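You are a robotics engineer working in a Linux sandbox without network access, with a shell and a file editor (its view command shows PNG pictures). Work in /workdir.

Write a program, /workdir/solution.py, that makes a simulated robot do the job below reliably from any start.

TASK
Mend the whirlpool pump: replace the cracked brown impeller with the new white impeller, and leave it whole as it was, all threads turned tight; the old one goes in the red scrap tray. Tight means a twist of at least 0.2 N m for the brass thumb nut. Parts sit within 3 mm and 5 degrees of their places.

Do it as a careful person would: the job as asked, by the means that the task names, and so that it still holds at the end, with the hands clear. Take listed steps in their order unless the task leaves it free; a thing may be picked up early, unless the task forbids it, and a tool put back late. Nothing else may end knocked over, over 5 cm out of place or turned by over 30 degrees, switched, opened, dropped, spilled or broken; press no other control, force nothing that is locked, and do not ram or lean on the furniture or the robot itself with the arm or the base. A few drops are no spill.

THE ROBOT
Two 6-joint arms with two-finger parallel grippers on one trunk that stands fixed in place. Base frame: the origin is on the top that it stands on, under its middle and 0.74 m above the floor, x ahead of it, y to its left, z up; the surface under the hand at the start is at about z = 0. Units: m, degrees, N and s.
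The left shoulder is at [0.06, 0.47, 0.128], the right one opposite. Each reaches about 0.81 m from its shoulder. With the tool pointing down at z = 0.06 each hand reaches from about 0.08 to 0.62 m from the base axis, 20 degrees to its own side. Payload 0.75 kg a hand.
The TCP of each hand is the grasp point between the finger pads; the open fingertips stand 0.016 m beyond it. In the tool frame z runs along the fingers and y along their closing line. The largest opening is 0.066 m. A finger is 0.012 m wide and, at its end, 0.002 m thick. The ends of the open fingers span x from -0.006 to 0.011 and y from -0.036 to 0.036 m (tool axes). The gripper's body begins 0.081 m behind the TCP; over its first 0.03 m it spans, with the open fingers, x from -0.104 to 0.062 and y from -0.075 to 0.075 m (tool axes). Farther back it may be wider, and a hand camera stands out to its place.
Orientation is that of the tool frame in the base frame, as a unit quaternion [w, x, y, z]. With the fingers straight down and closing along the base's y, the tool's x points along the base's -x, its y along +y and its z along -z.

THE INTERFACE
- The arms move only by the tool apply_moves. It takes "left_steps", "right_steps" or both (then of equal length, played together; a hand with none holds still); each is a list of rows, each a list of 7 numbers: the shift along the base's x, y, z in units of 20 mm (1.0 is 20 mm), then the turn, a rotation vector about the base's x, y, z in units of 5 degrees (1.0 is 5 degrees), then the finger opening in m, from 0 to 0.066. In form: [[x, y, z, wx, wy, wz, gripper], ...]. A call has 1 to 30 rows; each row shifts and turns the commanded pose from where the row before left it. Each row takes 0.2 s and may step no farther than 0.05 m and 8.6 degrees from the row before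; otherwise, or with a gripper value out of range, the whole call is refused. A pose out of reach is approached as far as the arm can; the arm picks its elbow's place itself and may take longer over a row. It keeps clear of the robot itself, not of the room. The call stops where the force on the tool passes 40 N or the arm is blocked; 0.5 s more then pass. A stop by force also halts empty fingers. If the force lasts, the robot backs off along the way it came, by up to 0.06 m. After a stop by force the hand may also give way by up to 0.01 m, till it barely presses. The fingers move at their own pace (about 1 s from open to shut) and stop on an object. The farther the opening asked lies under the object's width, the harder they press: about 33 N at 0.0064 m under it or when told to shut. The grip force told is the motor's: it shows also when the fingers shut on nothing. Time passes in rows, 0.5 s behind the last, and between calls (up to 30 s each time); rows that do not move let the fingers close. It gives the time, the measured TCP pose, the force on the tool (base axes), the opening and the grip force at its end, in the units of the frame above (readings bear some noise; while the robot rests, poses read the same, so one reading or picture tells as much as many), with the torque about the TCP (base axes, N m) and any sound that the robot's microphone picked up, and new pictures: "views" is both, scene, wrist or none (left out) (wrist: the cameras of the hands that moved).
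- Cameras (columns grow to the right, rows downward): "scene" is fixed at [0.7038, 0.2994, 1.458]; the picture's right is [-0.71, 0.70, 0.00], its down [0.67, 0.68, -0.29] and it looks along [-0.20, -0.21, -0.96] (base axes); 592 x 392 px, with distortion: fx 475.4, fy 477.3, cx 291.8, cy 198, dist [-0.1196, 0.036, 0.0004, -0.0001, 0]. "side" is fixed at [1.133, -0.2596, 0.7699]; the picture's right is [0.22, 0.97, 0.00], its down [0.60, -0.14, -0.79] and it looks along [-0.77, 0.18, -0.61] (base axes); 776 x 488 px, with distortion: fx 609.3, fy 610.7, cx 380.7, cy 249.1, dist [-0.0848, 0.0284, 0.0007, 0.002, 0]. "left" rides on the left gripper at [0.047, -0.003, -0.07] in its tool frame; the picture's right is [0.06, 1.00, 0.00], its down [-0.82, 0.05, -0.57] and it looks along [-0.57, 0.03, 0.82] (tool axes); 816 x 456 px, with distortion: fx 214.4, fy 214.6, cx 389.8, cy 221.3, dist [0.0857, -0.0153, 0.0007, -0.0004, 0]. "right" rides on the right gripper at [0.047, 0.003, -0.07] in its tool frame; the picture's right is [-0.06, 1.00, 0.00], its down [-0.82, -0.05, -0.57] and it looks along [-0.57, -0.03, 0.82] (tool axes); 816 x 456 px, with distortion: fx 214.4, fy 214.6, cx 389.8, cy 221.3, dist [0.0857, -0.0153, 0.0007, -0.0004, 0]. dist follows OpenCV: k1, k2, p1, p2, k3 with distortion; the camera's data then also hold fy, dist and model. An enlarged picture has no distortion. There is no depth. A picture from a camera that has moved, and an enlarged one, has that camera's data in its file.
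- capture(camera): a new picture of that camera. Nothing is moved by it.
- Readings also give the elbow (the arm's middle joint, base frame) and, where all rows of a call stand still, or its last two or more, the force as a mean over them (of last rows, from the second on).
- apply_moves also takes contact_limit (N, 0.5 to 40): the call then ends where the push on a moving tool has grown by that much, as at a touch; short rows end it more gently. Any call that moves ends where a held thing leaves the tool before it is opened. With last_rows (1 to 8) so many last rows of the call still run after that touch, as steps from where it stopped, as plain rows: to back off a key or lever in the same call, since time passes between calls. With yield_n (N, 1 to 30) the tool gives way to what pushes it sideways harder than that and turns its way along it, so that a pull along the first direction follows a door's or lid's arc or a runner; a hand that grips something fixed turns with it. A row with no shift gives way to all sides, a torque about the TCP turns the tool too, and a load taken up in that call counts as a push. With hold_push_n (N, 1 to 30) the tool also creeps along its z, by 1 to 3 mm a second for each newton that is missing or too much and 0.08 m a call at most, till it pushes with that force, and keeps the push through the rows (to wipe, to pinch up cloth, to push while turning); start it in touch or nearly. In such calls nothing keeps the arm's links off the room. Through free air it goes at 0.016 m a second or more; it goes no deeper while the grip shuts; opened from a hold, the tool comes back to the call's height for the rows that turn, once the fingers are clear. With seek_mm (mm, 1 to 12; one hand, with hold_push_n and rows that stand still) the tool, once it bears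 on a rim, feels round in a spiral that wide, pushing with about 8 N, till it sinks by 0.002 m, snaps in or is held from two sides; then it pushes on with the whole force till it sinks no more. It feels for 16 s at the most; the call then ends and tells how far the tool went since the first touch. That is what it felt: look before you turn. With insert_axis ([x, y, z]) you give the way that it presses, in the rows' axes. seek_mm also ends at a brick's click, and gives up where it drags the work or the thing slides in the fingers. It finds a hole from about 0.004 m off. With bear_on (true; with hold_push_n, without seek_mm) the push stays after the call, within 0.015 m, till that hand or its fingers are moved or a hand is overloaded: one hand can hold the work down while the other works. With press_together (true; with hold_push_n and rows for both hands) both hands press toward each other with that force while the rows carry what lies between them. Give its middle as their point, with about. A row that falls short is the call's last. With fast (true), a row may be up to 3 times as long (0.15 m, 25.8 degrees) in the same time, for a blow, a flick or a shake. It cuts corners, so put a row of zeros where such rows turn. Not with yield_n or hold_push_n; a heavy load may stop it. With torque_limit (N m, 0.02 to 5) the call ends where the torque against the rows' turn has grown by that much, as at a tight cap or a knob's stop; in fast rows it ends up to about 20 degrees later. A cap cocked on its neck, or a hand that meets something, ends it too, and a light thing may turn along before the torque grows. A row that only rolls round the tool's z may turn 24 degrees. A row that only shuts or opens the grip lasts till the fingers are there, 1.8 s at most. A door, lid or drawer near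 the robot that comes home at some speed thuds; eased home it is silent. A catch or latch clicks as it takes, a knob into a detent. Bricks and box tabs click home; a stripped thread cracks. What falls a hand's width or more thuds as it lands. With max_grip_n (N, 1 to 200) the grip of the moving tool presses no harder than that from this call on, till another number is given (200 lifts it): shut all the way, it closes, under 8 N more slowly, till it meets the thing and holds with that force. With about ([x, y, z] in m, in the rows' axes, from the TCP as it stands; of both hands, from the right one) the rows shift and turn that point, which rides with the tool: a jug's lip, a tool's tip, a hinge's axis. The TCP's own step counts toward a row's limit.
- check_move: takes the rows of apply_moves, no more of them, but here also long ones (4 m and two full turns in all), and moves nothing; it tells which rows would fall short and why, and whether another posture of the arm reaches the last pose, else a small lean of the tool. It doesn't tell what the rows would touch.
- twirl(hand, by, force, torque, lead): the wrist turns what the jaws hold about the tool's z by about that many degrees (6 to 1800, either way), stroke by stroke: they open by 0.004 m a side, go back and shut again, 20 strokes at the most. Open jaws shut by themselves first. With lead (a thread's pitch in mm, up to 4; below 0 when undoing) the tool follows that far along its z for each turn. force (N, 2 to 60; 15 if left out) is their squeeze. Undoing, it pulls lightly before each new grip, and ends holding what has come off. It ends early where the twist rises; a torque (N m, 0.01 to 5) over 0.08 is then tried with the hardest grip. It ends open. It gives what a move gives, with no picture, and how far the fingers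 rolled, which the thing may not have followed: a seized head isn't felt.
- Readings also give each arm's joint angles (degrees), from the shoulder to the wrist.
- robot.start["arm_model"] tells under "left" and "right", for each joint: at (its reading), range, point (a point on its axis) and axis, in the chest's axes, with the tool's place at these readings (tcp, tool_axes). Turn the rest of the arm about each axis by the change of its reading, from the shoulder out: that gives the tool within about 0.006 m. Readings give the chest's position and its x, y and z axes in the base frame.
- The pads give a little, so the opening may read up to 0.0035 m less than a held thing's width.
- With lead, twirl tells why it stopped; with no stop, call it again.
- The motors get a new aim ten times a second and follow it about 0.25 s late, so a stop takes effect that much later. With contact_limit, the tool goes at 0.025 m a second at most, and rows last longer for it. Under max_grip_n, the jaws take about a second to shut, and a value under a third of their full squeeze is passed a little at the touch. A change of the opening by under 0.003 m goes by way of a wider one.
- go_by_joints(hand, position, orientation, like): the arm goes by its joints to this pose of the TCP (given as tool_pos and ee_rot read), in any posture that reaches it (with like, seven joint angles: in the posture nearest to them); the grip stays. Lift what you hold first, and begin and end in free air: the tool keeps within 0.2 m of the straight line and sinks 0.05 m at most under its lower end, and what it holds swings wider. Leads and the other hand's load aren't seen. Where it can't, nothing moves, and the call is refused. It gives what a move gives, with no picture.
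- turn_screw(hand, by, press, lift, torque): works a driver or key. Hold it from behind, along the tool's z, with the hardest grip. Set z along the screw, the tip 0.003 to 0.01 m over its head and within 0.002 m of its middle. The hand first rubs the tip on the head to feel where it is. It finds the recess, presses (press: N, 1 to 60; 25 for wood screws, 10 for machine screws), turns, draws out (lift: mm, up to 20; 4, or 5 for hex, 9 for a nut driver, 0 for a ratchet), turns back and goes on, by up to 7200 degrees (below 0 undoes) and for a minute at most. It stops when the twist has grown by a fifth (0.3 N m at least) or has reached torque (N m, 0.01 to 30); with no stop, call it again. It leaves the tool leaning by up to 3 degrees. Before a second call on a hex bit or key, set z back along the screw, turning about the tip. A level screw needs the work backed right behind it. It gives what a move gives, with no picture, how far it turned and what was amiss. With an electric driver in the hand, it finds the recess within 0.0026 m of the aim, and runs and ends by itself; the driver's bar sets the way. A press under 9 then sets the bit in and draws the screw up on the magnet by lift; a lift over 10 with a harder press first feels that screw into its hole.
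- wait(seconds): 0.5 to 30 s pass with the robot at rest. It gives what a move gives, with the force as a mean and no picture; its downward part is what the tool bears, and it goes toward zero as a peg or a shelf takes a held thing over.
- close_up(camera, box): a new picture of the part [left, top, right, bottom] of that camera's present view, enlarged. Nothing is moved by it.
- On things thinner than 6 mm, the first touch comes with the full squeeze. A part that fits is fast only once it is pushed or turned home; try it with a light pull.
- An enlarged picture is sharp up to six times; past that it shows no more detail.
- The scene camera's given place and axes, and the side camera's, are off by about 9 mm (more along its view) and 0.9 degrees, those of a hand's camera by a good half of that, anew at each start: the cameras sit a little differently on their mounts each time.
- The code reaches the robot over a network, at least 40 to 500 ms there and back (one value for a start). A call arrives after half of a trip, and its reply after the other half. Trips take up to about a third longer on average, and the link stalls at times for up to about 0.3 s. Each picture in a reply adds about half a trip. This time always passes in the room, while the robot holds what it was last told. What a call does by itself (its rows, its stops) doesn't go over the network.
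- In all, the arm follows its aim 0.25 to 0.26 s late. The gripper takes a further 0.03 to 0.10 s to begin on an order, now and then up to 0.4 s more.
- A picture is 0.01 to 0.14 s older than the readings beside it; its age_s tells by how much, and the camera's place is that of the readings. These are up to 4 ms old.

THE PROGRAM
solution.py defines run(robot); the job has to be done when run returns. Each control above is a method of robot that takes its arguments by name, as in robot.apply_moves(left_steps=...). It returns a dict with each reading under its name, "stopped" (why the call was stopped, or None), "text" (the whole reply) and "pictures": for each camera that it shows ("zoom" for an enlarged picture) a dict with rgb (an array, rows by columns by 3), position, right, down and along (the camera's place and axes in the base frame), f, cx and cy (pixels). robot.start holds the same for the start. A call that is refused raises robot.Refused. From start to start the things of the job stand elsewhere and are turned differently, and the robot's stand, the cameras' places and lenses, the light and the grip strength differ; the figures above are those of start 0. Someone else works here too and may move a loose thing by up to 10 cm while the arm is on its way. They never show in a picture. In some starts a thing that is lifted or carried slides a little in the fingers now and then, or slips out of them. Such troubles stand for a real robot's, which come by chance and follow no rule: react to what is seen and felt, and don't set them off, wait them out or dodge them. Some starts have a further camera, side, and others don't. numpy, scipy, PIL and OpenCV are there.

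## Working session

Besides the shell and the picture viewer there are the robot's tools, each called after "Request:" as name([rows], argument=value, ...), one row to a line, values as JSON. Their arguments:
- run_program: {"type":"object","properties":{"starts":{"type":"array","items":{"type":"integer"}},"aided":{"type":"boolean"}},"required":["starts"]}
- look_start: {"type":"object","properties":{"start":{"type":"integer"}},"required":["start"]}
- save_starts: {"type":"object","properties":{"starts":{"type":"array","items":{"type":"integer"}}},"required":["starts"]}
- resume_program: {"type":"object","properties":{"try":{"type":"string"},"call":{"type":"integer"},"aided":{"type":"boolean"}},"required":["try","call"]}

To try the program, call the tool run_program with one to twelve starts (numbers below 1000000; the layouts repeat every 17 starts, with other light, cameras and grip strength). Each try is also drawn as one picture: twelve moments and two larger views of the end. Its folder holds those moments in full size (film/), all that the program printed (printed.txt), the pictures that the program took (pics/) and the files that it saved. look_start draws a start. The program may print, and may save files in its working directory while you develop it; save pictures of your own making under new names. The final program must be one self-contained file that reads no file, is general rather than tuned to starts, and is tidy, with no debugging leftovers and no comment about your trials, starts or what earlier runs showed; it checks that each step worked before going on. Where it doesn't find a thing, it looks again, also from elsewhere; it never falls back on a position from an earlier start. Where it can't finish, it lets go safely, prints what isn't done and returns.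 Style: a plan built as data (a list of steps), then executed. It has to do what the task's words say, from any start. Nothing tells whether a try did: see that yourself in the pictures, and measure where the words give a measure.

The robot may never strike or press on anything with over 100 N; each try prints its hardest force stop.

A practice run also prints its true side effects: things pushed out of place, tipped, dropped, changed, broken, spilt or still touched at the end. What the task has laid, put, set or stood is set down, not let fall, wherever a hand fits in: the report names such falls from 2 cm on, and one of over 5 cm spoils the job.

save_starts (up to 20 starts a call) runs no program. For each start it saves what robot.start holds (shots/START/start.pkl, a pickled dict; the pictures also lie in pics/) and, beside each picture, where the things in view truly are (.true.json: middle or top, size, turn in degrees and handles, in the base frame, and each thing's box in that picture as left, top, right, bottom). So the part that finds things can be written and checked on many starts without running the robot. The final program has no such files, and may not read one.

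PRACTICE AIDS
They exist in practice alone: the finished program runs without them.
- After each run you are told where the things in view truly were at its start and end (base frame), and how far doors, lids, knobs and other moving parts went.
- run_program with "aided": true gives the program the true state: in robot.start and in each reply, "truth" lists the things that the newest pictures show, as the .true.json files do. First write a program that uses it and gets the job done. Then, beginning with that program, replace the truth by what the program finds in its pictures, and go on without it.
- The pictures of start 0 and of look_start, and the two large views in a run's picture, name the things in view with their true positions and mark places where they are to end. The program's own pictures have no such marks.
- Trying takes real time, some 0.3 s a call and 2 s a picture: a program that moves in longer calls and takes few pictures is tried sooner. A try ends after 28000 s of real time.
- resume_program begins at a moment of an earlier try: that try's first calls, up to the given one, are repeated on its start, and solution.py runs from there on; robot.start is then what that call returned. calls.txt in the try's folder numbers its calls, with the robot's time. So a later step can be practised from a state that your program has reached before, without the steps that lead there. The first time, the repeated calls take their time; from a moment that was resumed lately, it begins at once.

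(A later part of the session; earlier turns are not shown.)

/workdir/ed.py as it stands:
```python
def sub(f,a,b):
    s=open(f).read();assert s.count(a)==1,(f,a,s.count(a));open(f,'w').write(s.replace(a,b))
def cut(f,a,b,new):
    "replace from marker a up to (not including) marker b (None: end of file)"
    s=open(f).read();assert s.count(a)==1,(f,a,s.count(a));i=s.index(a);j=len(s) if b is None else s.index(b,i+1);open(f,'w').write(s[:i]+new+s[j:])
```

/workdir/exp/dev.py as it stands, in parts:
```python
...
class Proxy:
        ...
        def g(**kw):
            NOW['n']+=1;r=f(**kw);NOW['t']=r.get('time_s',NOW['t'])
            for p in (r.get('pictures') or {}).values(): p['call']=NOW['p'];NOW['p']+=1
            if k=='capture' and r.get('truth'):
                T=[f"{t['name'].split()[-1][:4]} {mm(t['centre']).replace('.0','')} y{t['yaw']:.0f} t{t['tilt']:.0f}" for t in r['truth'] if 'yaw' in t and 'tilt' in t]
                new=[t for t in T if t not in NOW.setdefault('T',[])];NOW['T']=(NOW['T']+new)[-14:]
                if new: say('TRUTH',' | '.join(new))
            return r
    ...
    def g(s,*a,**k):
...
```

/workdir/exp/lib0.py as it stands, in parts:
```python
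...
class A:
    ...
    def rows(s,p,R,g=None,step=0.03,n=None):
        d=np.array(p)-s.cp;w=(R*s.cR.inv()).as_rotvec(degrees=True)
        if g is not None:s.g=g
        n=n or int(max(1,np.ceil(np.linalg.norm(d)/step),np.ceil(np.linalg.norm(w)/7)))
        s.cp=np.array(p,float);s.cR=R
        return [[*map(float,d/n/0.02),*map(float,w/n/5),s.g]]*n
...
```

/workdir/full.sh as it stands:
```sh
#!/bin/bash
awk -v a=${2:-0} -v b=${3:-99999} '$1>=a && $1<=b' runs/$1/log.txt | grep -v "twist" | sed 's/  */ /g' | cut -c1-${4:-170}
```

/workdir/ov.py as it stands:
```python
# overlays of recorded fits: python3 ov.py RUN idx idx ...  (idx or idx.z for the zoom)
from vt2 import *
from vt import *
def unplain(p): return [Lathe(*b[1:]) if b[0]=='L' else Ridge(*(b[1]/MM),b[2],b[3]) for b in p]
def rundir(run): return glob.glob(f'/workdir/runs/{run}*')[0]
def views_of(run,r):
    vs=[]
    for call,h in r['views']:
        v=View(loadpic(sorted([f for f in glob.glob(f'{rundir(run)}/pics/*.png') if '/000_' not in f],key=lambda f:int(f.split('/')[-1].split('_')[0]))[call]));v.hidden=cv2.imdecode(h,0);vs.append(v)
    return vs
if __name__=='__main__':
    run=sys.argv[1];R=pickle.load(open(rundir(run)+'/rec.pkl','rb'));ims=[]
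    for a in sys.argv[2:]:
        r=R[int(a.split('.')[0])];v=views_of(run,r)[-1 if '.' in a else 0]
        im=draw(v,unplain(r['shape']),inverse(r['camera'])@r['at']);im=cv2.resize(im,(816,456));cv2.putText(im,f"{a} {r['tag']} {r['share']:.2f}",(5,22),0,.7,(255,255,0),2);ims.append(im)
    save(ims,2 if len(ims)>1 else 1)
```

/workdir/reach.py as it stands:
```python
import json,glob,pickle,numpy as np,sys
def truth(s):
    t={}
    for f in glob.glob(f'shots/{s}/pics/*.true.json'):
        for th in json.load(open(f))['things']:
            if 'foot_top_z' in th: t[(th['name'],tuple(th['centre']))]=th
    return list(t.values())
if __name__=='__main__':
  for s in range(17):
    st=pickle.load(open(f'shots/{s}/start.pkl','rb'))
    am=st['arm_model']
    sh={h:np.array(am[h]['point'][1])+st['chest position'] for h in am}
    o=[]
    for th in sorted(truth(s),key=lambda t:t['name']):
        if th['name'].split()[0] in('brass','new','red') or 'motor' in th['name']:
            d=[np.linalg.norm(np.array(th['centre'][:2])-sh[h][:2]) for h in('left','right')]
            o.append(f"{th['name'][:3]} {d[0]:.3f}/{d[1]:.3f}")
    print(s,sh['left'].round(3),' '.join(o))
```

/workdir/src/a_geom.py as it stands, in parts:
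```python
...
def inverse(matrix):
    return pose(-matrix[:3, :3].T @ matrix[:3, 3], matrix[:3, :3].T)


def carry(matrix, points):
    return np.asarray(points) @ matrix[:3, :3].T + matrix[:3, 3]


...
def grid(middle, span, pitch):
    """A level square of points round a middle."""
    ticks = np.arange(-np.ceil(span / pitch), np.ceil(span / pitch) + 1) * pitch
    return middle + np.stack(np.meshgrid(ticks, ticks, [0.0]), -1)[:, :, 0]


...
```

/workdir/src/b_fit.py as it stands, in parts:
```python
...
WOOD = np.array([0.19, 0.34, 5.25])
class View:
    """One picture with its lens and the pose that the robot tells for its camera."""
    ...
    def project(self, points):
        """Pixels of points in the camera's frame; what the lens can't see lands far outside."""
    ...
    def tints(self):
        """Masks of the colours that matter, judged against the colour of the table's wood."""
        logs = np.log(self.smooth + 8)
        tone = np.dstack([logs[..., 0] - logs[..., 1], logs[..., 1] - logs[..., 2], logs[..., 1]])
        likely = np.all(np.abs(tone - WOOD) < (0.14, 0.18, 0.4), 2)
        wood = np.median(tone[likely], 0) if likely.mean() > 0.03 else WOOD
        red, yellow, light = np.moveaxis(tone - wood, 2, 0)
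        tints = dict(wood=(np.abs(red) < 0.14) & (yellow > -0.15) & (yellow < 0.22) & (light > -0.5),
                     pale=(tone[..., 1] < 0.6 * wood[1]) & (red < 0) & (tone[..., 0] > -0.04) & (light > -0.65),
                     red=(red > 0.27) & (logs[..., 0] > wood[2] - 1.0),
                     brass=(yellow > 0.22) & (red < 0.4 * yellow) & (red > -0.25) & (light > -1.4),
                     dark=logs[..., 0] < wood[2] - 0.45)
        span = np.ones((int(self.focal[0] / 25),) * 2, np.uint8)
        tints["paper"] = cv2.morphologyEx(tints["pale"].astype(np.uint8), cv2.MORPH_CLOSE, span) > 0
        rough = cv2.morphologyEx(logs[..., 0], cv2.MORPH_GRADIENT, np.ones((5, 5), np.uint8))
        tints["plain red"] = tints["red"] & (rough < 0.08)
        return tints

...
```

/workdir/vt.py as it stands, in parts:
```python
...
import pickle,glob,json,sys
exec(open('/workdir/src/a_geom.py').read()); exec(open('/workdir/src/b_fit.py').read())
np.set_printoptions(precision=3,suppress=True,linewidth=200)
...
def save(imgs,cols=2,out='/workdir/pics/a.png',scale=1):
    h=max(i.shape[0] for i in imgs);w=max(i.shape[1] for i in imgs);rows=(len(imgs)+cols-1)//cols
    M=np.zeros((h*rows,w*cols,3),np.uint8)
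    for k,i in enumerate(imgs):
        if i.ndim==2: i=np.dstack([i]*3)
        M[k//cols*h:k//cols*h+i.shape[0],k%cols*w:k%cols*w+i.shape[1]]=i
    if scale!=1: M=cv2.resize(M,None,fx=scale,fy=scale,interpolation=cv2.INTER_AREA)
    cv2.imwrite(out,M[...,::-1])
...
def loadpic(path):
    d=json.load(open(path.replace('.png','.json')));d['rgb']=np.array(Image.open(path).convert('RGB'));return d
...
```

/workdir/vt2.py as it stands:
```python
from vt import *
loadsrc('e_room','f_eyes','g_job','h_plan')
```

Request:
run_program(starts=[1,2,7,12], aided=true)

```text
start 1: the program ran to its end; ended at 558 s after 404 calls; force stops 1, the hardest at 40 N; side effects: none; picture: runs/023_start1/film.png
truly, at the start (base frame, m): pump motor middle [0.313, 0.068, 0.081], turned 121.0 degrees; pump cover middle [0.313, 0.068, 0.167], turned 121.0 degrees; new white impeller middle [0.489, -0.131, 0.02], turned -72.0 degrees; brass thumb nut middle [0.246, 0.027, 0.16], turned 121.0 degrees; brass thumb nut middle [0.374, 0.019, 0.16], turned 121.0 degrees; brass thumb nut middle [0.298, 0.144, 0.16], turned 121.0 degrees; cracked brown impeller middle [0.313, 0.068, 0.155], turned 121.0 degrees; pump leaflet middle [0.368, -0.354, 0.133], turned 128.0 degrees; green spares tray middle [0.469, -0.146, 0.007], turned 129.0 degrees; red scrap tray middle [0.067, 0.193, 0.015], turned 126.0 degrees
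truly, at the end (base frame, m): pump motor middle [0.313, 0.068, 0.081], turned 122.0 degrees; pump cover middle [0.314, 0.068, 0.167], turned 122.0 degrees; new white impeller middle [0.489, -0.131, 0.02], turned -72.0 degrees; brass thumb nut middle [0.247, 0.027, 0.16], turned 122.0 degrees; brass thumb nut middle [0.374, 0.02, 0.16], turned 122.0 degrees; brass thumb nut middle [0.161, 0.196, 0.011], turned 75.0 degrees; cracked brown impeller middle [0.313, 0.068, 0.155], turned 122.0 degrees; scrap top [0.054, 0.176, 0.004], turned 118.0 degrees; pump leaflet middle [0.368, -0.354, 0.133], turned 128.0 degrees; yellow t-shirt middle [0.277, -0.573, 0.034]
find the things on the table
look the pump over
map the table
drop
   dropped 81 176.6
back
drop
   dropped 245 365.9
back
   (call 268, t 408.4)
  the left arm was stopped in row 4 (left hand): the force on the tool passed its limit at 40 N (the readings are from after the stop); the commanded pose is now the measured one
   (call 295, t 437.9)
  the fingers do not get round the second nut
   (call 322, t 466.2)
  the fingers do not get round the second nut
   (call 348, t 493.2)
  the fingers do not get round the second nut
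   (call 374, t 519.6)
  the fingers do not get round the second nut
   (call 400, t 545.9)
  the fingers do not get round the second nut
Not done: back; drop; back; drop; back; take the hands away
sim 557.8 real 910 cpu 111

start 2: the program ran to its end; ended at 674 s after 345 calls; force stops 0; side effects: wp nut2 was dropped, not set down; picture: runs/023_start2/film.png
truly, at the start (base frame, m): pump motor middle [0.277, -0.017, 0.081], turned 147.0 degrees; pump cover middle [0.277, -0.016, 0.167], turned 147.0 degrees; new white impeller middle [0.404, 0.173, 0.016], turned 73.0 degrees; brass thumb nut middle [0.234, -0.082, 0.16], turned 147.0 degrees; brass thumb nut middle [0.353, -0.035, 0.16], turned 147.0 degrees; brass thumb nut middle [0.23, 0.046, 0.16], turned 147.0 degrees; cracked brown impeller middle [0.277, -0.017, 0.155], turned 147.0 degrees; scrap top [0.063, 0.2, 0.004], turned 169.0 degrees; pump leaflet middle [0.428, -0.406, 0.133], turned 140.0 degrees; yellow t-shirt middle [0.277, -0.573, 0.034]; red scrap tray middle [0.063, 0.2, 0.015], turned 169.0 degrees
truly, at the end (base frame, m): pump motor middle [0.277, -0.017, 0.081], turned 147.0 degrees; pump cover middle [0.277, -0.016, 0.167], turned 147.0 degrees; new white impeller middle [0.404, 0.173, 0.016], turned 73.0 degrees; brass thumb nut middle [0.234, -0.082, 0.16], turned 147.0 degrees; brass thumb nut middle [0.353, -0.035, 0.16], turned 147.0 degrees; brass thumb nut middle [0.23, 0.045, 0.166], turned -56.0 degrees; cracked brown impeller middle [0.277, -0.017, 0.155], turned 147.0 degrees; scrap top [0.063, 0.2, 0.004], turned 169.0 degrees; pump leaflet middle [0.428, -0.406, 0.133], turned 140.0 degrees; yellow t-shirt middle [0.277, -0.573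, 0.034]
find the things on the table
look the pump over
map the table
drop
   dropped 81 195.8
back
drop
   dropped 152 327.0
back
drop
   dropped 208 422.2
back
drop
   dropped 294 568.3
back
take the hands away
The pump is mended.
sim 674.2 real 1019 cpu 159

start 7: the program ran to its end; ended at 275 s after 91 calls; force stops 0; side effects: none; picture: runs/023_start7/film.png
truly, at the start (base frame, m): pump motor middle [0.32, 0.042, 0.081], turned 97.0 degrees; pump cover middle [0.32, 0.042, 0.167], turned 97.0 degrees; new white impeller middle [0.488, -0.08, 0.016], turned -160.0 degrees; brass thumb nut middle [0.242, 0.032, 0.16], turned 97.0 degrees; brass thumb nut middle [0.355, -0.028, 0.16], turned 97.0 degrees; brass thumb nut middle [0.337, 0.118, 0.16], turned 97.0 degrees; cracked brown impeller middle [0.32, 0.042, 0.155], turned 97.0 degrees; scrap top [0.089, 0.145, 0.004], turned 129.0 degrees; red scrap tray middle [0.089, 0.145, 0.015], turned 129.0 degrees; pump leaflet middle [0.373, -0.451, 0.133], turned 131.0 degrees; green spares tray middle [0.535, -0.271, 0.007], turned 127.0 degrees
truly, at the end (base frame, m): pump motor middle [0.32, 0.042, 0.081], turned 97.0 degrees; pump cover middle [0.32, 0.042, 0.167], turned 97.0 degrees; new white impeller middle [0.488, -0.08, 0.016], turned -160.0 degrees; brass thumb nut middle [0.242, 0.032, 0.16], turned 97.0 degrees; brass thumb nut middle [0.355, -0.028, 0.16], turned 97.0 degrees; brass thumb nut middle [0.337, 0.118, 0.16], turned 97.0 degrees; cracked brown impeller middle [0.32, 0.042, 0.155], turned 97.0 degrees; scrap top [0.089, 0.145, 0.004], turned 129.0 degrees; pump leaflet middle [0.373, -0.451, 0.133], turned 131.0 degrees; yellow t-shirt middle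 [0.277, -0.644, 0.034]
find the things on the table
look the pump over
  the pump can't be made out
   (call 19, t 58.1)
  the pump can't be made out
  the pump can't be made out
   (call 33, t 99.0)
  the pump can't be made out
  the pump can't be made out
   (call 47, t 140.1)
  the pump can't be made out
  the pump can't be made out
   (call 61, t 180.4)
  the pump can't be made out
  the pump can't be made out
   (call 75, t 219.7)
  the pump can't be made out
  the pump can't be made out
   (call 89, t 259.7)
  the pump can't be made out
Not done: look the pump over; map the table; drop; back; drop; back; drop; back; drop; back; take the hands away
sim 275.2 real 359 cpu 102

start 12: the program ran to its end; ended at 815 s after 474 calls; force stops 0; side effects: none; picture: runs/023_start12/film.png
truly, at the start (base frame, m): pump motor middle [0.176, -0.008, 0.081], turned -76.0 degrees; pump cover middle [0.175, -0.008, 0.167], turned -76.0 degrees; new white impeller middle [0.241, 0.181, 0.016], turned 150.0 degrees; brass thumb nut middle [0.251, 0.011, 0.16], turned -76.0 degrees; brass thumb nut middle [0.132, 0.057, 0.16], turned -76.0 degrees; brass thumb nut middle [0.168, -0.085, 0.16], turned -76.0 degrees; cracked brown impeller middle [0.176, -0.008, 0.155], turned -76.0 degrees; scrap top [0.217, -0.238, 0.004], turned -82.0 degrees; red scrap tray middle [0.217, -0.238, 0.015], turned -82.0 degrees; pump leaflet middle [0.426, 0.373, 0.133], turned -88.0 degrees; green spares tray middle [0.222, 0.369, 0.007], turned -98.0 degrees
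truly, at the end (base frame, m): pump motor middle [0.177, -0.008, 0.081], turned -76.0 degrees; pump cover middle [0.176, -0.008, 0.167], turned -76.0 degrees; new white impeller middle [0.241, 0.181, 0.016], turned 150.0 degrees; brass thumb nut middle [0.253, 0.01, 0.166], turned -118.0 degrees; brass thumb nut middle [0.133, 0.057, 0.16], turned -76.0 degrees; brass thumb nut middle [0.169, -0.086, 0.16], turned -76.0 degrees; cracked brown impeller middle [0.177, -0.008, 0.155], turned -76.0 degrees; scrap top [0.217, -0.238, 0.004], turned -82.0 degrees; pump leaflet middle [0.426, 0.373, 0.133], turned -88.0 degrees; green spares tray middle [0.222, 0.369, 0.007], turned -98.0 degrees; red scrap tray middle [0.217, -0.238, 0.015], turned -82.0 degrees
find the things on the table
look the pump over
map the table
drop
   dropped 87 183.3
back
drop
   dropped 184 339.6
back
   (call 191, t 351.1)
  the first nut is not where it should be
drop
   dropped 309 582.2
back
drop
   dropped 405 719.4
back
take the hands away
The pump is mended.
sim 814.7 real 1346 cpu 279
```

```bash
cd /workdir && export OMP_NUM_THREADS=1 && ./full.sh 023_start7 0 20 200; python3 ov.py 023_start7 0 1 2 2.z
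```

```text
 0 0.0 WITHDRAW
 1 4.9 >l 13 p[298.7 470.8 335.3] y0 l15 lag[0.4 0.9 3.5] [-0.6 -0.1 0. ] w65.9 g0 F[6.2, -1.0, 7.4] T0.07 
 2 6.1 >l 1 p[298.6 470.8 335.1] y0 l15 lag[0.3 0.9 3.3] [-0.6 -0.1 0. ] w65.9 g0 F[6.1, -1.4, 7.9] T0.03 
 3 11.5 >r 15 p[298.3 -471.1 336.3] y0 l15 lag[0.2 -1.0 4.5] [0.5 0.4 0.3] w66.0 g0 F[6.6, 0.1, 6.6] T-0.01 
 4 11.5 TRUTH moto 320 42 81 y97 t0 | cove 320 42 167 y97 t0 | impe 488 -80 16 y-160 t0 | nut 242 32 160 y97 t0 | nut 355 -28 160 y97 t0 | nut 337 118 160 y97 t0 | impe 320 42 155 y97 t0 | leaf 373 -4
 4 11.5 pattern dark 4 0.73 [-225.0 482.5 135.0] y0.0 ax(0.0,0.0)
 4 11.5 pattern paper 4 0.87 [684.0 -177.1 0.0] y134.0 ax(0.0,0.0)
 4 11.5 pattern red 3 1.00 [100.9 142.4 0.0] y129.1 ax(0.0,0.0)
 4 11.5 pattern pale 2 0.86 [141.7 -5.0 0.0] y0.0 ax(0.0,0.0)
 6 24.4 >l 32 p[-222.2 495.9 335.8] y-185 l-0 lag[2.8 13.4 0.8] [ 0.7 -0.1 -2.3] w65.9 g0 F[7.5, 0.3, -8.4] T0.00 
 7 24.4 pattern dark 4 0.69 [-387.5 591.0 135.0] y0.0 ax(0.0,0.0)
 7 24.4 #0 pump2 0.31 [-386.6 591.9 151.4] y-0.0 ax(0.7,-3.3)
 9 24.4 #1 pump10 0.30 [-385.2 587.6 149.9] y-79.6 ax(1.3,-4.0)
 9 24.4 #2 pump12 0.22 [-385.8 589.1 151.0] y-80.3 ax(1.7,-4.3)
 9 24.4 RECOVER
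 10 30.4 >l 1 p[-223.0 495.7 336.7] y-185 l0 lag[2.0 13.2 1.7] [ 0.7 -0. -2.2] w65.9 g0 F[4.9, -0.5, -5.5] T-0.01 
 11 32.1 >l 5 p[-225.0 495.1 381.7] y-185 l0 lag[-0.0 12.6 1.7] [ 0.6 0.1 -2.1] w65.9 g0 F[7.8, -0.2, -10.4] T-0.01 
 11 32.1 SURVEY
 11 32.1 WITHDRAW
 13 44.5 >l 28 p[300.0 482.3 334.4] y-2 l15 lag[1.7 12.4 2.6] [ 0.1 0.1 -1.7] w65.9 g0 F[6.4, 1.7, 7.8] T-0.00 
 14 44.5 pattern dark 4 0.73 [-229.6 489.6 135.0] y0.0 ax(0.0,0.0)
 14 44.5 pattern paper 4 0.87 [683.3 -175.8 0.0] y133.8 ax(0.0,0.0)
 14 44.5 pattern red 3 1.00 [100.9 142.4 0.0] y129.1 ax(0.0,0.0)
 14 44.5 pattern pale 2 0.86 [141.7 -5.0 0.0] y0.0 ax(0.0,0.0)
 14 44.5 OVERLOOK
 16 58.1 >l 33 p[-227.0 500.4 335.3] y-186 l-0 lag[2.6 10.8 0.3] [ 0.5 -0.1 -2.3] w65.9 g0 F[8.7, -1.4, -8.8] T0.04 
 17 58.1 pattern dark 4 0.69 [-356.2 315.0 135.0] y0.0 ax(0.0,0.0)
 17 58.1 #3 pump2 0.34 [-371.7 296.0 128.3] y0.1 ax(-0.0,0.0)
 19 58.1 #4 pump10 0.31 [-374.0 293.8 128.5] y-44.7 ax(-0.6,0.9)
 19 58.1 #5 pump12 0.27 [-374.6 292.9 129.7] y-44.6 ax(-0.5,1.0)
 19 58.1 !!TROUBLE the pump can't be made out
 20 66.4 >l 2 p[-227.9 500.6 336.4] y-186 l0 lag[1.7 11.0 1.4] [ 0.5 0.1 -2.3] w65.9 g0 F[4.8, -0.1, -3.3] T0.02 
```

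View /workdir/pics/a.png

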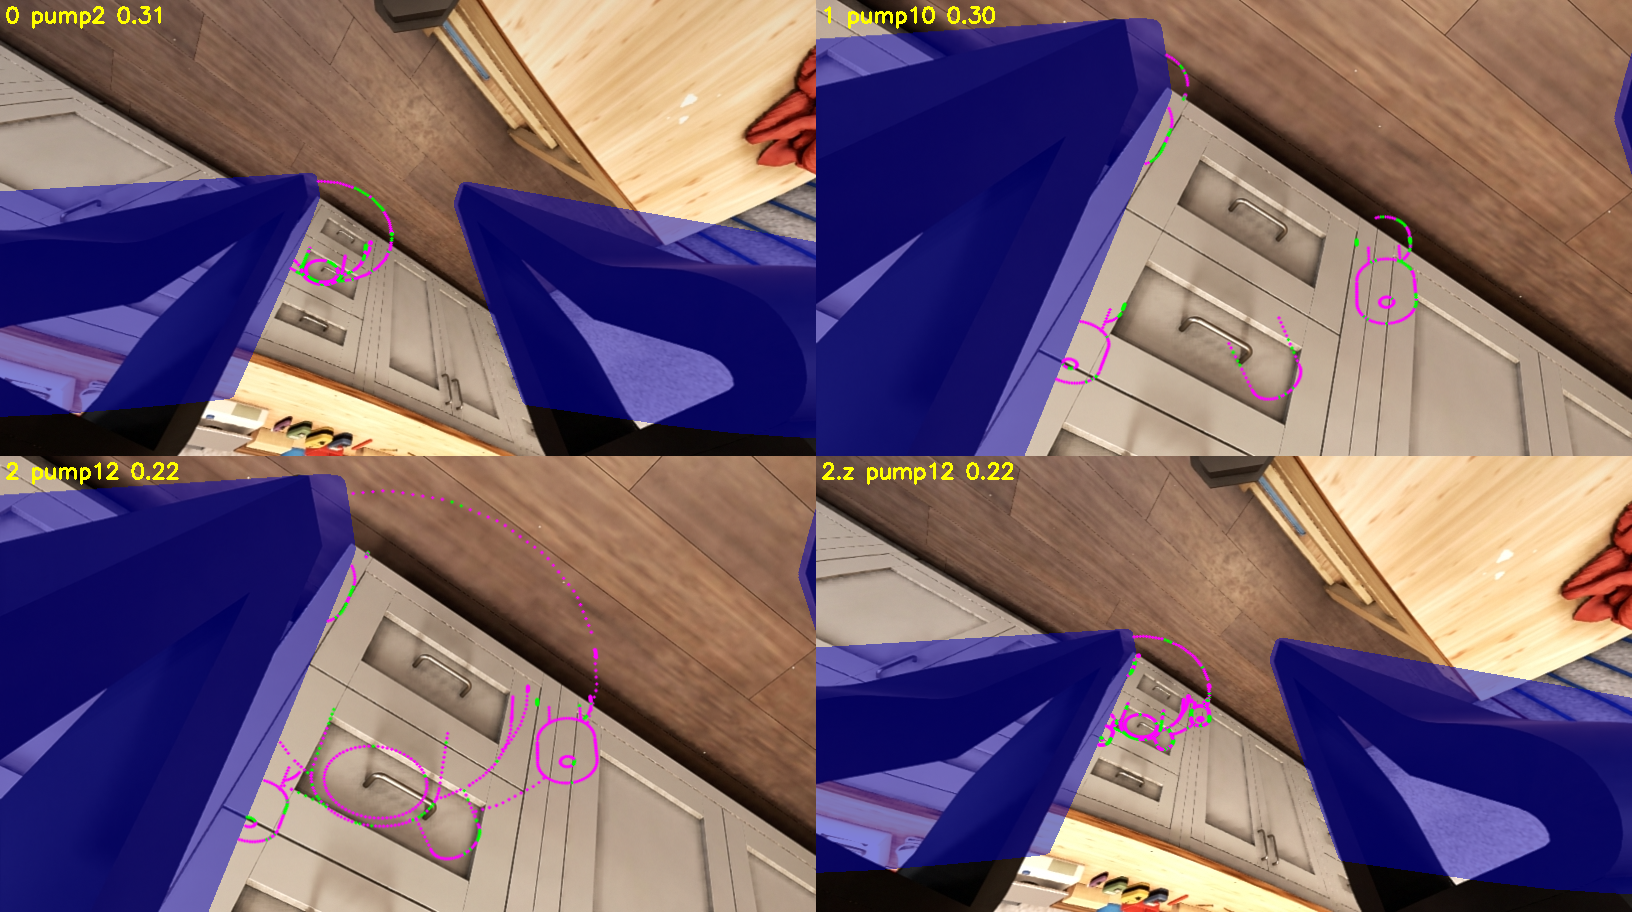

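```bash
cd /workdir && export OMP_NUM_THREADS=1 && ls runs/023_start7/pics | head -12; cat > t30.py <<'E'
from ov import *
f=sorted(f for f in glob.glob('runs/023_start7/pics/*scene.png') if '/000_' not in f)[0];v=View(loadpic(f))
logs=np.log(v.smooth+8);tone=np.dstack([logs[...,0]-logs[...,1],logs[...,1]-logs[...,2],logs[...,1]])
likely=np.all(np.abs(tone-WOOD)<(0.14,0.18,0.4),2);print(likely.mean(),np.median(tone[likely],0))
for p in ((.32+.08,.042,.135),(.32,.042+.04,.165),(.2,-.2,0),(.3,.25,0),(.488+.03,-.08,.003),(.373,-.451,.13)):
    x,y=v.project(carry(inverse(v.pose),p)).round().astype(int);print(p,v.rgb[y,x],tone[y,x])
m=np.dstack([v.tints[k]*255 for k in('pale','wood','dark')]).astype(np.uint8)
save([v.rgb,m],2,scale=1.3)
E
python3 t30.py
```

```text
000_left.json
000_left.png
000_right.json
000_right.png
000_scene.json
000_scene.png
000_side.json
000_side.png
006_scene.json
006_scene.png
010_left.json
010_left.png
0.07160524682846112 [0.072 0.242 5.28 ]
(0.4, 0.042, 0.135) [212 231 236] [-0.083 -0.017  5.474]
(0.32, 0.082, 0.165) [227 246 250] [-0.076 -0.015  5.537]
(0.2, -0.2, 0) [221 214 174] [0.036 0.201 5.399]
(0.3, 0.25, 0) [235 232 199] [0.012 0.147 5.481]
(0.518, -0.08, 0.003) [204 218 214] [-0.065  0.018  5.422]
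(0.373, -0.451, 0.13) [118 129 125] [-0.076  0.035  4.956]
```

View /workdir/pics/a.png

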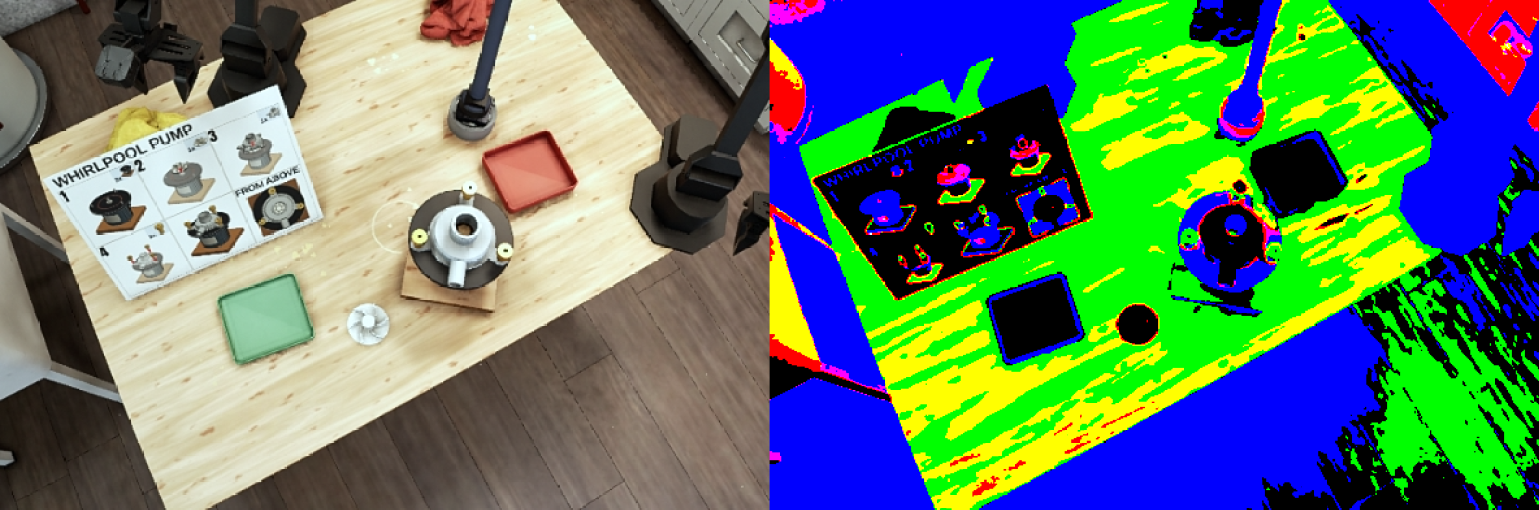

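Request:
save_starts(starts=[100,101,102,103,104,105,106,107,108,109,110,111,112,113,114,115,116,117,118,119])

```text
shots/100: start.pkl, pics/000_scene.true.json, pics/000_right.true.json, pics/000_left.true.json, pics/000_side.true.json
shots/101: start.pkl, pics/000_scene.true.json, pics/000_right.true.json, pics/000_left.true.json, pics/000_side.true.json
shots/102: start.pkl, pics/000_scene.true.json, pics/000_right.true.json, pics/000_left.true.json, pics/000_side.true.json
shots/103: start.pkl, pics/000_scene.true.json, pics/000_right.true.json, pics/000_left.true.json, pics/000_side.true.json
shots/104: start.pkl, pics/000_scene.true.json, pics/000_right.true.json, pics/000_left.true.json, pics/000_side.true.json
shots/105: start.pkl, pics/000_scene.true.json, pics/000_right.true.json, pics/000_left.true.json, pics/000_side.true.json
shots/106: start.pkl, pics/000_scene.true.json, pics/000_right.true.json, pics/000_left.true.json, pics/000_side.true.json
shots/107: start.pkl, pics/000_scene.true.json, pics/000_right.true.json, pics/000_left.true.json, pics/000_side.true.json
shots/108: start.pkl, pics/000_scene.true.json, pics/000_right.true.json, pics/000_left.true.json, pics/000_side.true.json
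shots/109: start.pkl, pics/000_scene.true.json, pics/000_right.true.json, pics/000_left.true.json, pics/000_side.true.json
shots/110: start.pkl, pics/000_scene.true.json, pics/000_right.true.json, pics/000_left.true.json, pics/000_side.true.json
shots/111: start.pkl, pics/000_scene.true.json, pics/000_right.true.json, pics/000_left.true.json, pics/000_side.true.json
shots/112: start.pkl, pics/000_scene.true.json, pics/000_right.true.json, pics/000_left.true.json, pics/000_side.true.json
shots/113: start.pkl, pics/000_scene.true.json, pics/000_right.true.json, pics/000_left.true.json, pics/000_side.true.json
shots/114: start.pkl, pics/000_scene.true.json, pics/000_right.true.json, pics/000_left.true.json, pics/000_side.true.json
shots/115: start.pkl, pics/000_scene.true.json, pics/000_right.true.json, pics/000_left.true.json, pics/000_side.true.json
shots/116: start.pkl, pics/000_scene.true.json, pics/000_right.true.json, pics/000_left.true.json, pics/000_side.true.json
shots/117: start.pkl, pics/000_scene.true.json, pics/000_right.true.json, pics/000_left.true.json, pics/000_side.true.json
shots/118: start.pkl, pics/000_scene.true.json, pics/000_right.true.json, pics/000_left.true.json, pics/000_side.true.json
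shots/119: start.pkl, pics/000_scene.true.json, pics/000_right.true.json, pics/000_left.true.json, pics/000_side.true.json
```

Request:
save_starts(starts=[120,121,122,123,124,125,126,127,128,129,130,131,132,133,134,135,136,137,138,139])

```text
shots/120: start.pkl, pics/000_scene.true.json, pics/000_right.true.json, pics/000_left.true.json, pics/000_side.true.json
shots/121: start.pkl, pics/000_scene.true.json, pics/000_right.true.json, pics/000_left.true.json, pics/000_side.true.json
shots/122: start.pkl, pics/000_scene.true.json, pics/000_right.true.json, pics/000_left.true.json, pics/000_side.true.json
shots/123: start.pkl, pics/000_scene.true.json, pics/000_right.true.json, pics/000_left.true.json, pics/000_side.true.json
shots/124: start.pkl, pics/000_scene.true.json, pics/000_right.true.json, pics/000_left.true.json, pics/000_side.true.json
shots/125: start.pkl, pics/000_scene.true.json, pics/000_right.true.json, pics/000_left.true.json, pics/000_side.true.json
shots/126: start.pkl, pics/000_scene.true.json, pics/000_right.true.json, pics/000_left.true.json, pics/000_side.true.json
shots/127: start.pkl, pics/000_scene.true.json, pics/000_right.true.json, pics/000_left.true.json, pics/000_side.true.json
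shots/128: start.pkl, pics/000_scene.true.json, pics/000_right.true.json, pics/000_left.true.json, pics/000_side.true.json
shots/129: start.pkl, pics/000_scene.true.json, pics/000_right.true.json, pics/000_left.true.json, pics/000_side.true.json
shots/130: start.pkl, pics/000_scene.true.json, pics/000_right.true.json, pics/000_left.true.json, pics/000_side.true.json
shots/131: start.pkl, pics/000_scene.true.json, pics/000_right.true.json, pics/000_left.true.json, pics/000_side.true.json
shots/132: start.pkl, pics/000_scene.true.json, pics/000_right.true.json, pics/000_left.true.json, pics/000_side.true.json
shots/133: start.pkl, pics/000_scene.true.json, pics/000_right.true.json, pics/000_left.true.json, pics/000_side.true.json
shots/134: start.pkl, pics/000_scene.true.json, pics/000_right.true.json, pics/000_left.true.json, pics/000_side.true.json
shots/135: start.pkl, pics/000_scene.true.json, pics/000_right.true.json, pics/000_left.true.json, pics/000_side.true.json
shots/136: start.pkl, pics/000_scene.true.json, pics/000_right.true.json, pics/000_left.true.json, pics/000_side.true.json
shots/137: start.pkl, pics/000_scene.true.json, pics/000_right.true.json, pics/000_left.true.json, pics/000_side.true.json
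shots/138: start.pkl, pics/000_scene.true.json, pics/000_right.true.json, pics/000_left.true.json, pics/000_side.true.json
shots/139: start.pkl, pics/000_scene.true.json, pics/000_right.true.json, pics/000_left.true.json, pics/000_side.true.json
```

```bash
cd /workdir && export OMP_NUM_THREADS=1 && cat > t31.py <<'E'
from ov import *
from reach import truth
ims=[];rows=[]
L=[(f'shots/{s}/pics/000_scene.png',s) for s in [*range(17),*range(100,140)]]
L+=[(sorted(f for f in glob.glob(d+'/pics/0*scene.png') if '/000_' not in f)[0],int(d.split('start')[1])) for d in sorted(glob.glob('runs/023*'))]
for f,s in L:
    v=View(loadpic(f));logs=np.log(v.smooth+8);tone=np.dstack([logs[...,0]-logs[...,1],logs[...,1]-logs[...,2],logs[...,1]])
    def at(p):
        x,y=np.clip(v.project(carry(inverse(v.pose),p)).round().astype(int),0,v.size-1).T;return tone[y,x]
    T=truth(s);g=lambda k:[t for t in T if k in t['name']]
    w=at(grid(np.array([.2,0,0]),.25,.01).reshape(-1,3));w=np.median(w[(w[:,2]>5)&(w[:,1]>.08)],0)
    c=at(grid(np.array(g('white')[0]['centre']),.05,.004).reshape(-1,3));c=c[c[:,2]>5];c=np.median(c[np.argsort(c[:,1])[:60]],0) if len(c) else w*0
    rows.append([s,*w,*c,*(w-c)]);ims.append(cv2.putText(cv2.resize(v.rgb,(237,157)),str(s),(3,15),0,.5,(255,255,0),1))
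r=np.array(rows);np.set_printoptions(precision=2);print(r[np.argsort(r[:,2])][[*range(8),*range(8,len(r)-6,6),*range(-6,0)]]);print(r[-4:]);print(r[[1,2,7,12]])
save(ims,8)
E
python3 t31.py
```

```text
[[  7.     0.04   0.19   5.41  -0.08  -0.     5.54   0.11   0.19  -0.14]
 [  7.     0.04   0.19   5.39  -0.07  -0.     5.54   0.11   0.19  -0.15]
 [105.     0.11   0.23   5.36  -0.01   0.03   5.51   0.12   0.2   -0.15]
 [127.     0.13   0.23   5.42  -0.     0.     5.57   0.13   0.23  -0.16]
 [ 13.     0.15   0.25   5.24   0.04   0.06   5.39   0.12   0.19  -0.16]
 [102.     0.15   0.25   5.32   0.01   0.03   5.5    0.14   0.22  -0.18]
 [113.     0.13   0.26   5.25  -0.01   0.03   5.44   0.14   0.22  -0.19]
 [125.     0.16   0.26   5.39   0.03   0.05   5.54   0.13   0.21  -0.15]
 [ 16.     0.15   0.26   5.34   0.02   0.04   5.52   0.13   0.21  -0.18]
 [ 12.     0.17   0.29   5.33   0.03   0.06   5.53   0.14   0.23  -0.19]
 [117.     0.18   0.3    5.31   0.03   0.06   5.51   0.15   0.24  -0.2 ]
 [101.     0.18   0.31   5.21   0.03   0.06   5.41   0.16   0.25  -0.21]
 [  1.     0.22   0.32   5.26   0.06   0.07   5.45   0.16   0.24  -0.2 ]
 [139.     0.19   0.33   5.27   0.04   0.07   5.48   0.15   0.26  -0.22]
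 [122.     0.18   0.35   5.29   0.04   0.1    5.47   0.14   0.25  -0.18]
 [116.     0.21   0.37   5.16   0.06   0.09   5.37   0.15   0.28  -0.21]
 [133.     0.21   0.38   5.31   0.03   0.1    5.53   0.18   0.29  -0.22]
 [ 15.     0.22   0.39   5.22   0.04   0.1    5.51   0.18   0.29  -0.29]
 [123.     0.2    0.39   5.23   0.05   0.14   5.37   0.15   0.25  -0.14]
 [ 11.     0.21   0.4    5.27   0.03   0.1    5.53   0.19   0.3   -0.27]
 [  3.     0.25   0.43   5.14   0.08   0.13   5.4    0.17   0.3   -0.26]
 [137.     0.26   0.44   5.2    0.07   0.16   5.46   0.18   0.29  -0.26]]
[[ 1.    0.22  0.32  5.26  0.06  0.07  5.45  0.16  0.24 -0.2 ]
 [12.    0.16  0.29  5.35  0.01  0.05  5.55  0.15  0.24 -0.19]
 [ 2.    0.19  0.32  5.2   0.05  0.07  5.39  0.14  0.25 -0.19]
 [ 7.    0.04  0.19  5.41 -0.08 -0.    5.54  0.11  0.19 -0.14]]
[[ 1.    0.22  0.32  5.24  0.06  0.08  5.43  0.16  0.24 -0.19]
 [ 2.    0.19  0.31  5.2   0.05  0.06  5.41  0.14  0.25 -0.21]
 [ 7.    0.04  0.19  5.39 -0.07 -0.    5.54  0.11  0.19 -0.15]
 [12.    0.17  0.29  5.33  0.03  0.06  5.53  0.14  0.23 -0.19]]
```

View /workdir/pics/a.png

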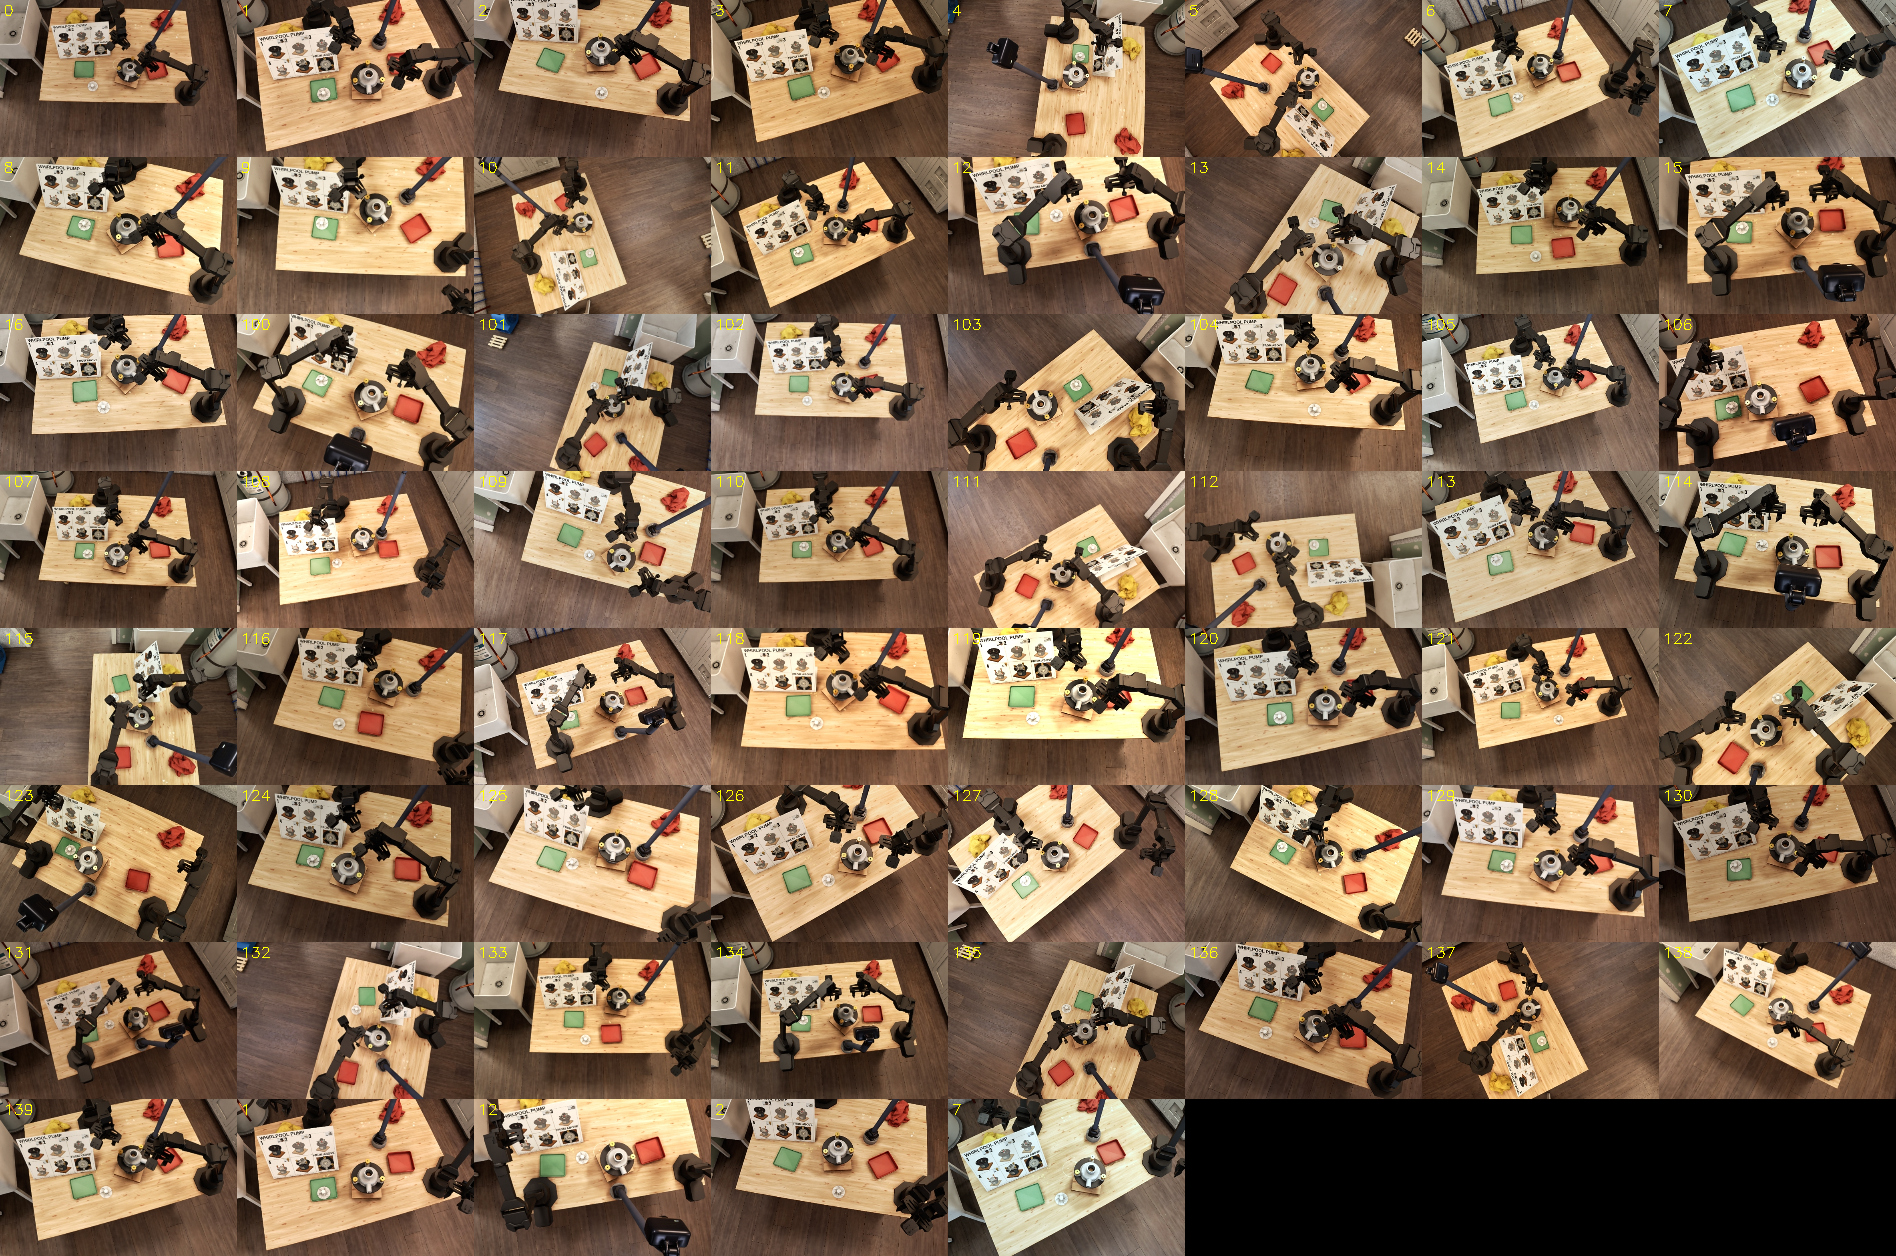

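```bash
cd /workdir && export OMP_NUM_THREADS=1 && cat > /tmp/e5.py <<'E'
from ed import *
cut('src/b_fit.py','        likely = np.all(np.abs(tone - WOOD)','        span = np.ones(','''        wood = WOOD
        for spread in (0.2, 0.12, 0.09, 0.09):
            likely = np.all(np.abs(tone - wood) < (spread, spread, 2.2 * spread), 2)
            wood = np.median(tone[likely], 0) if likely.mean() > 0.03 else wood
        red, yellow, light = np.moveaxis(tone - wood, 2, 0)
        tints = dict(wood=(np.abs(red) < 0.14) & (yellow > -0.13) & (yellow < 0.22) & (light > -0.27),
                     pale=(yellow < -0.06 - wood[1] / 4) & (red < 0) & (red > -0.16 - wood[1] / 4) & (light > -0.65),
                     red=(red > 0.27) & (logs[..., 0] > wood[2] - 1.0),
                     brass=(yellow > 0.22) & (red < 0.4 * yellow) & (red > -0.25) & (light > -1.4),
                     dark=logs[..., 0] < wood[2] - 0.45)
''')
E
PYTHONPATH=. python3 /tmp/e5.py
cat > t32.py <<'E'
from ov import *
from reach import truth
ims=[]
L=[(f'shots/{s}/pics/000_scene.png',s) for s in [*range(17),*range(100,140)]]
L+=[(sorted(f for f in glob.glob(d+'/pics/0*scene.png') if '/000_' not in f)[0],int(d.split('start')[1])) for d in sorted(glob.glob('runs/023*'))]
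for f,s in L:
    v=View(loadpic(f));t=v.tints
    m=np.dstack([t['pale']*255+t['red']*160,t['wood']*200+t['pale']*255,t['dark']*120+t['pale']*255]).clip(0,255).astype(np.uint8)
    ims.append(cv2.putText(cv2.resize(m,(237,157),interpolation=cv2.INTER_AREA),str(s),(3,15),0,.5,(255,255,0),1))
save(ims,8)
E
python3 t32.py
```

```text
(no output)
```

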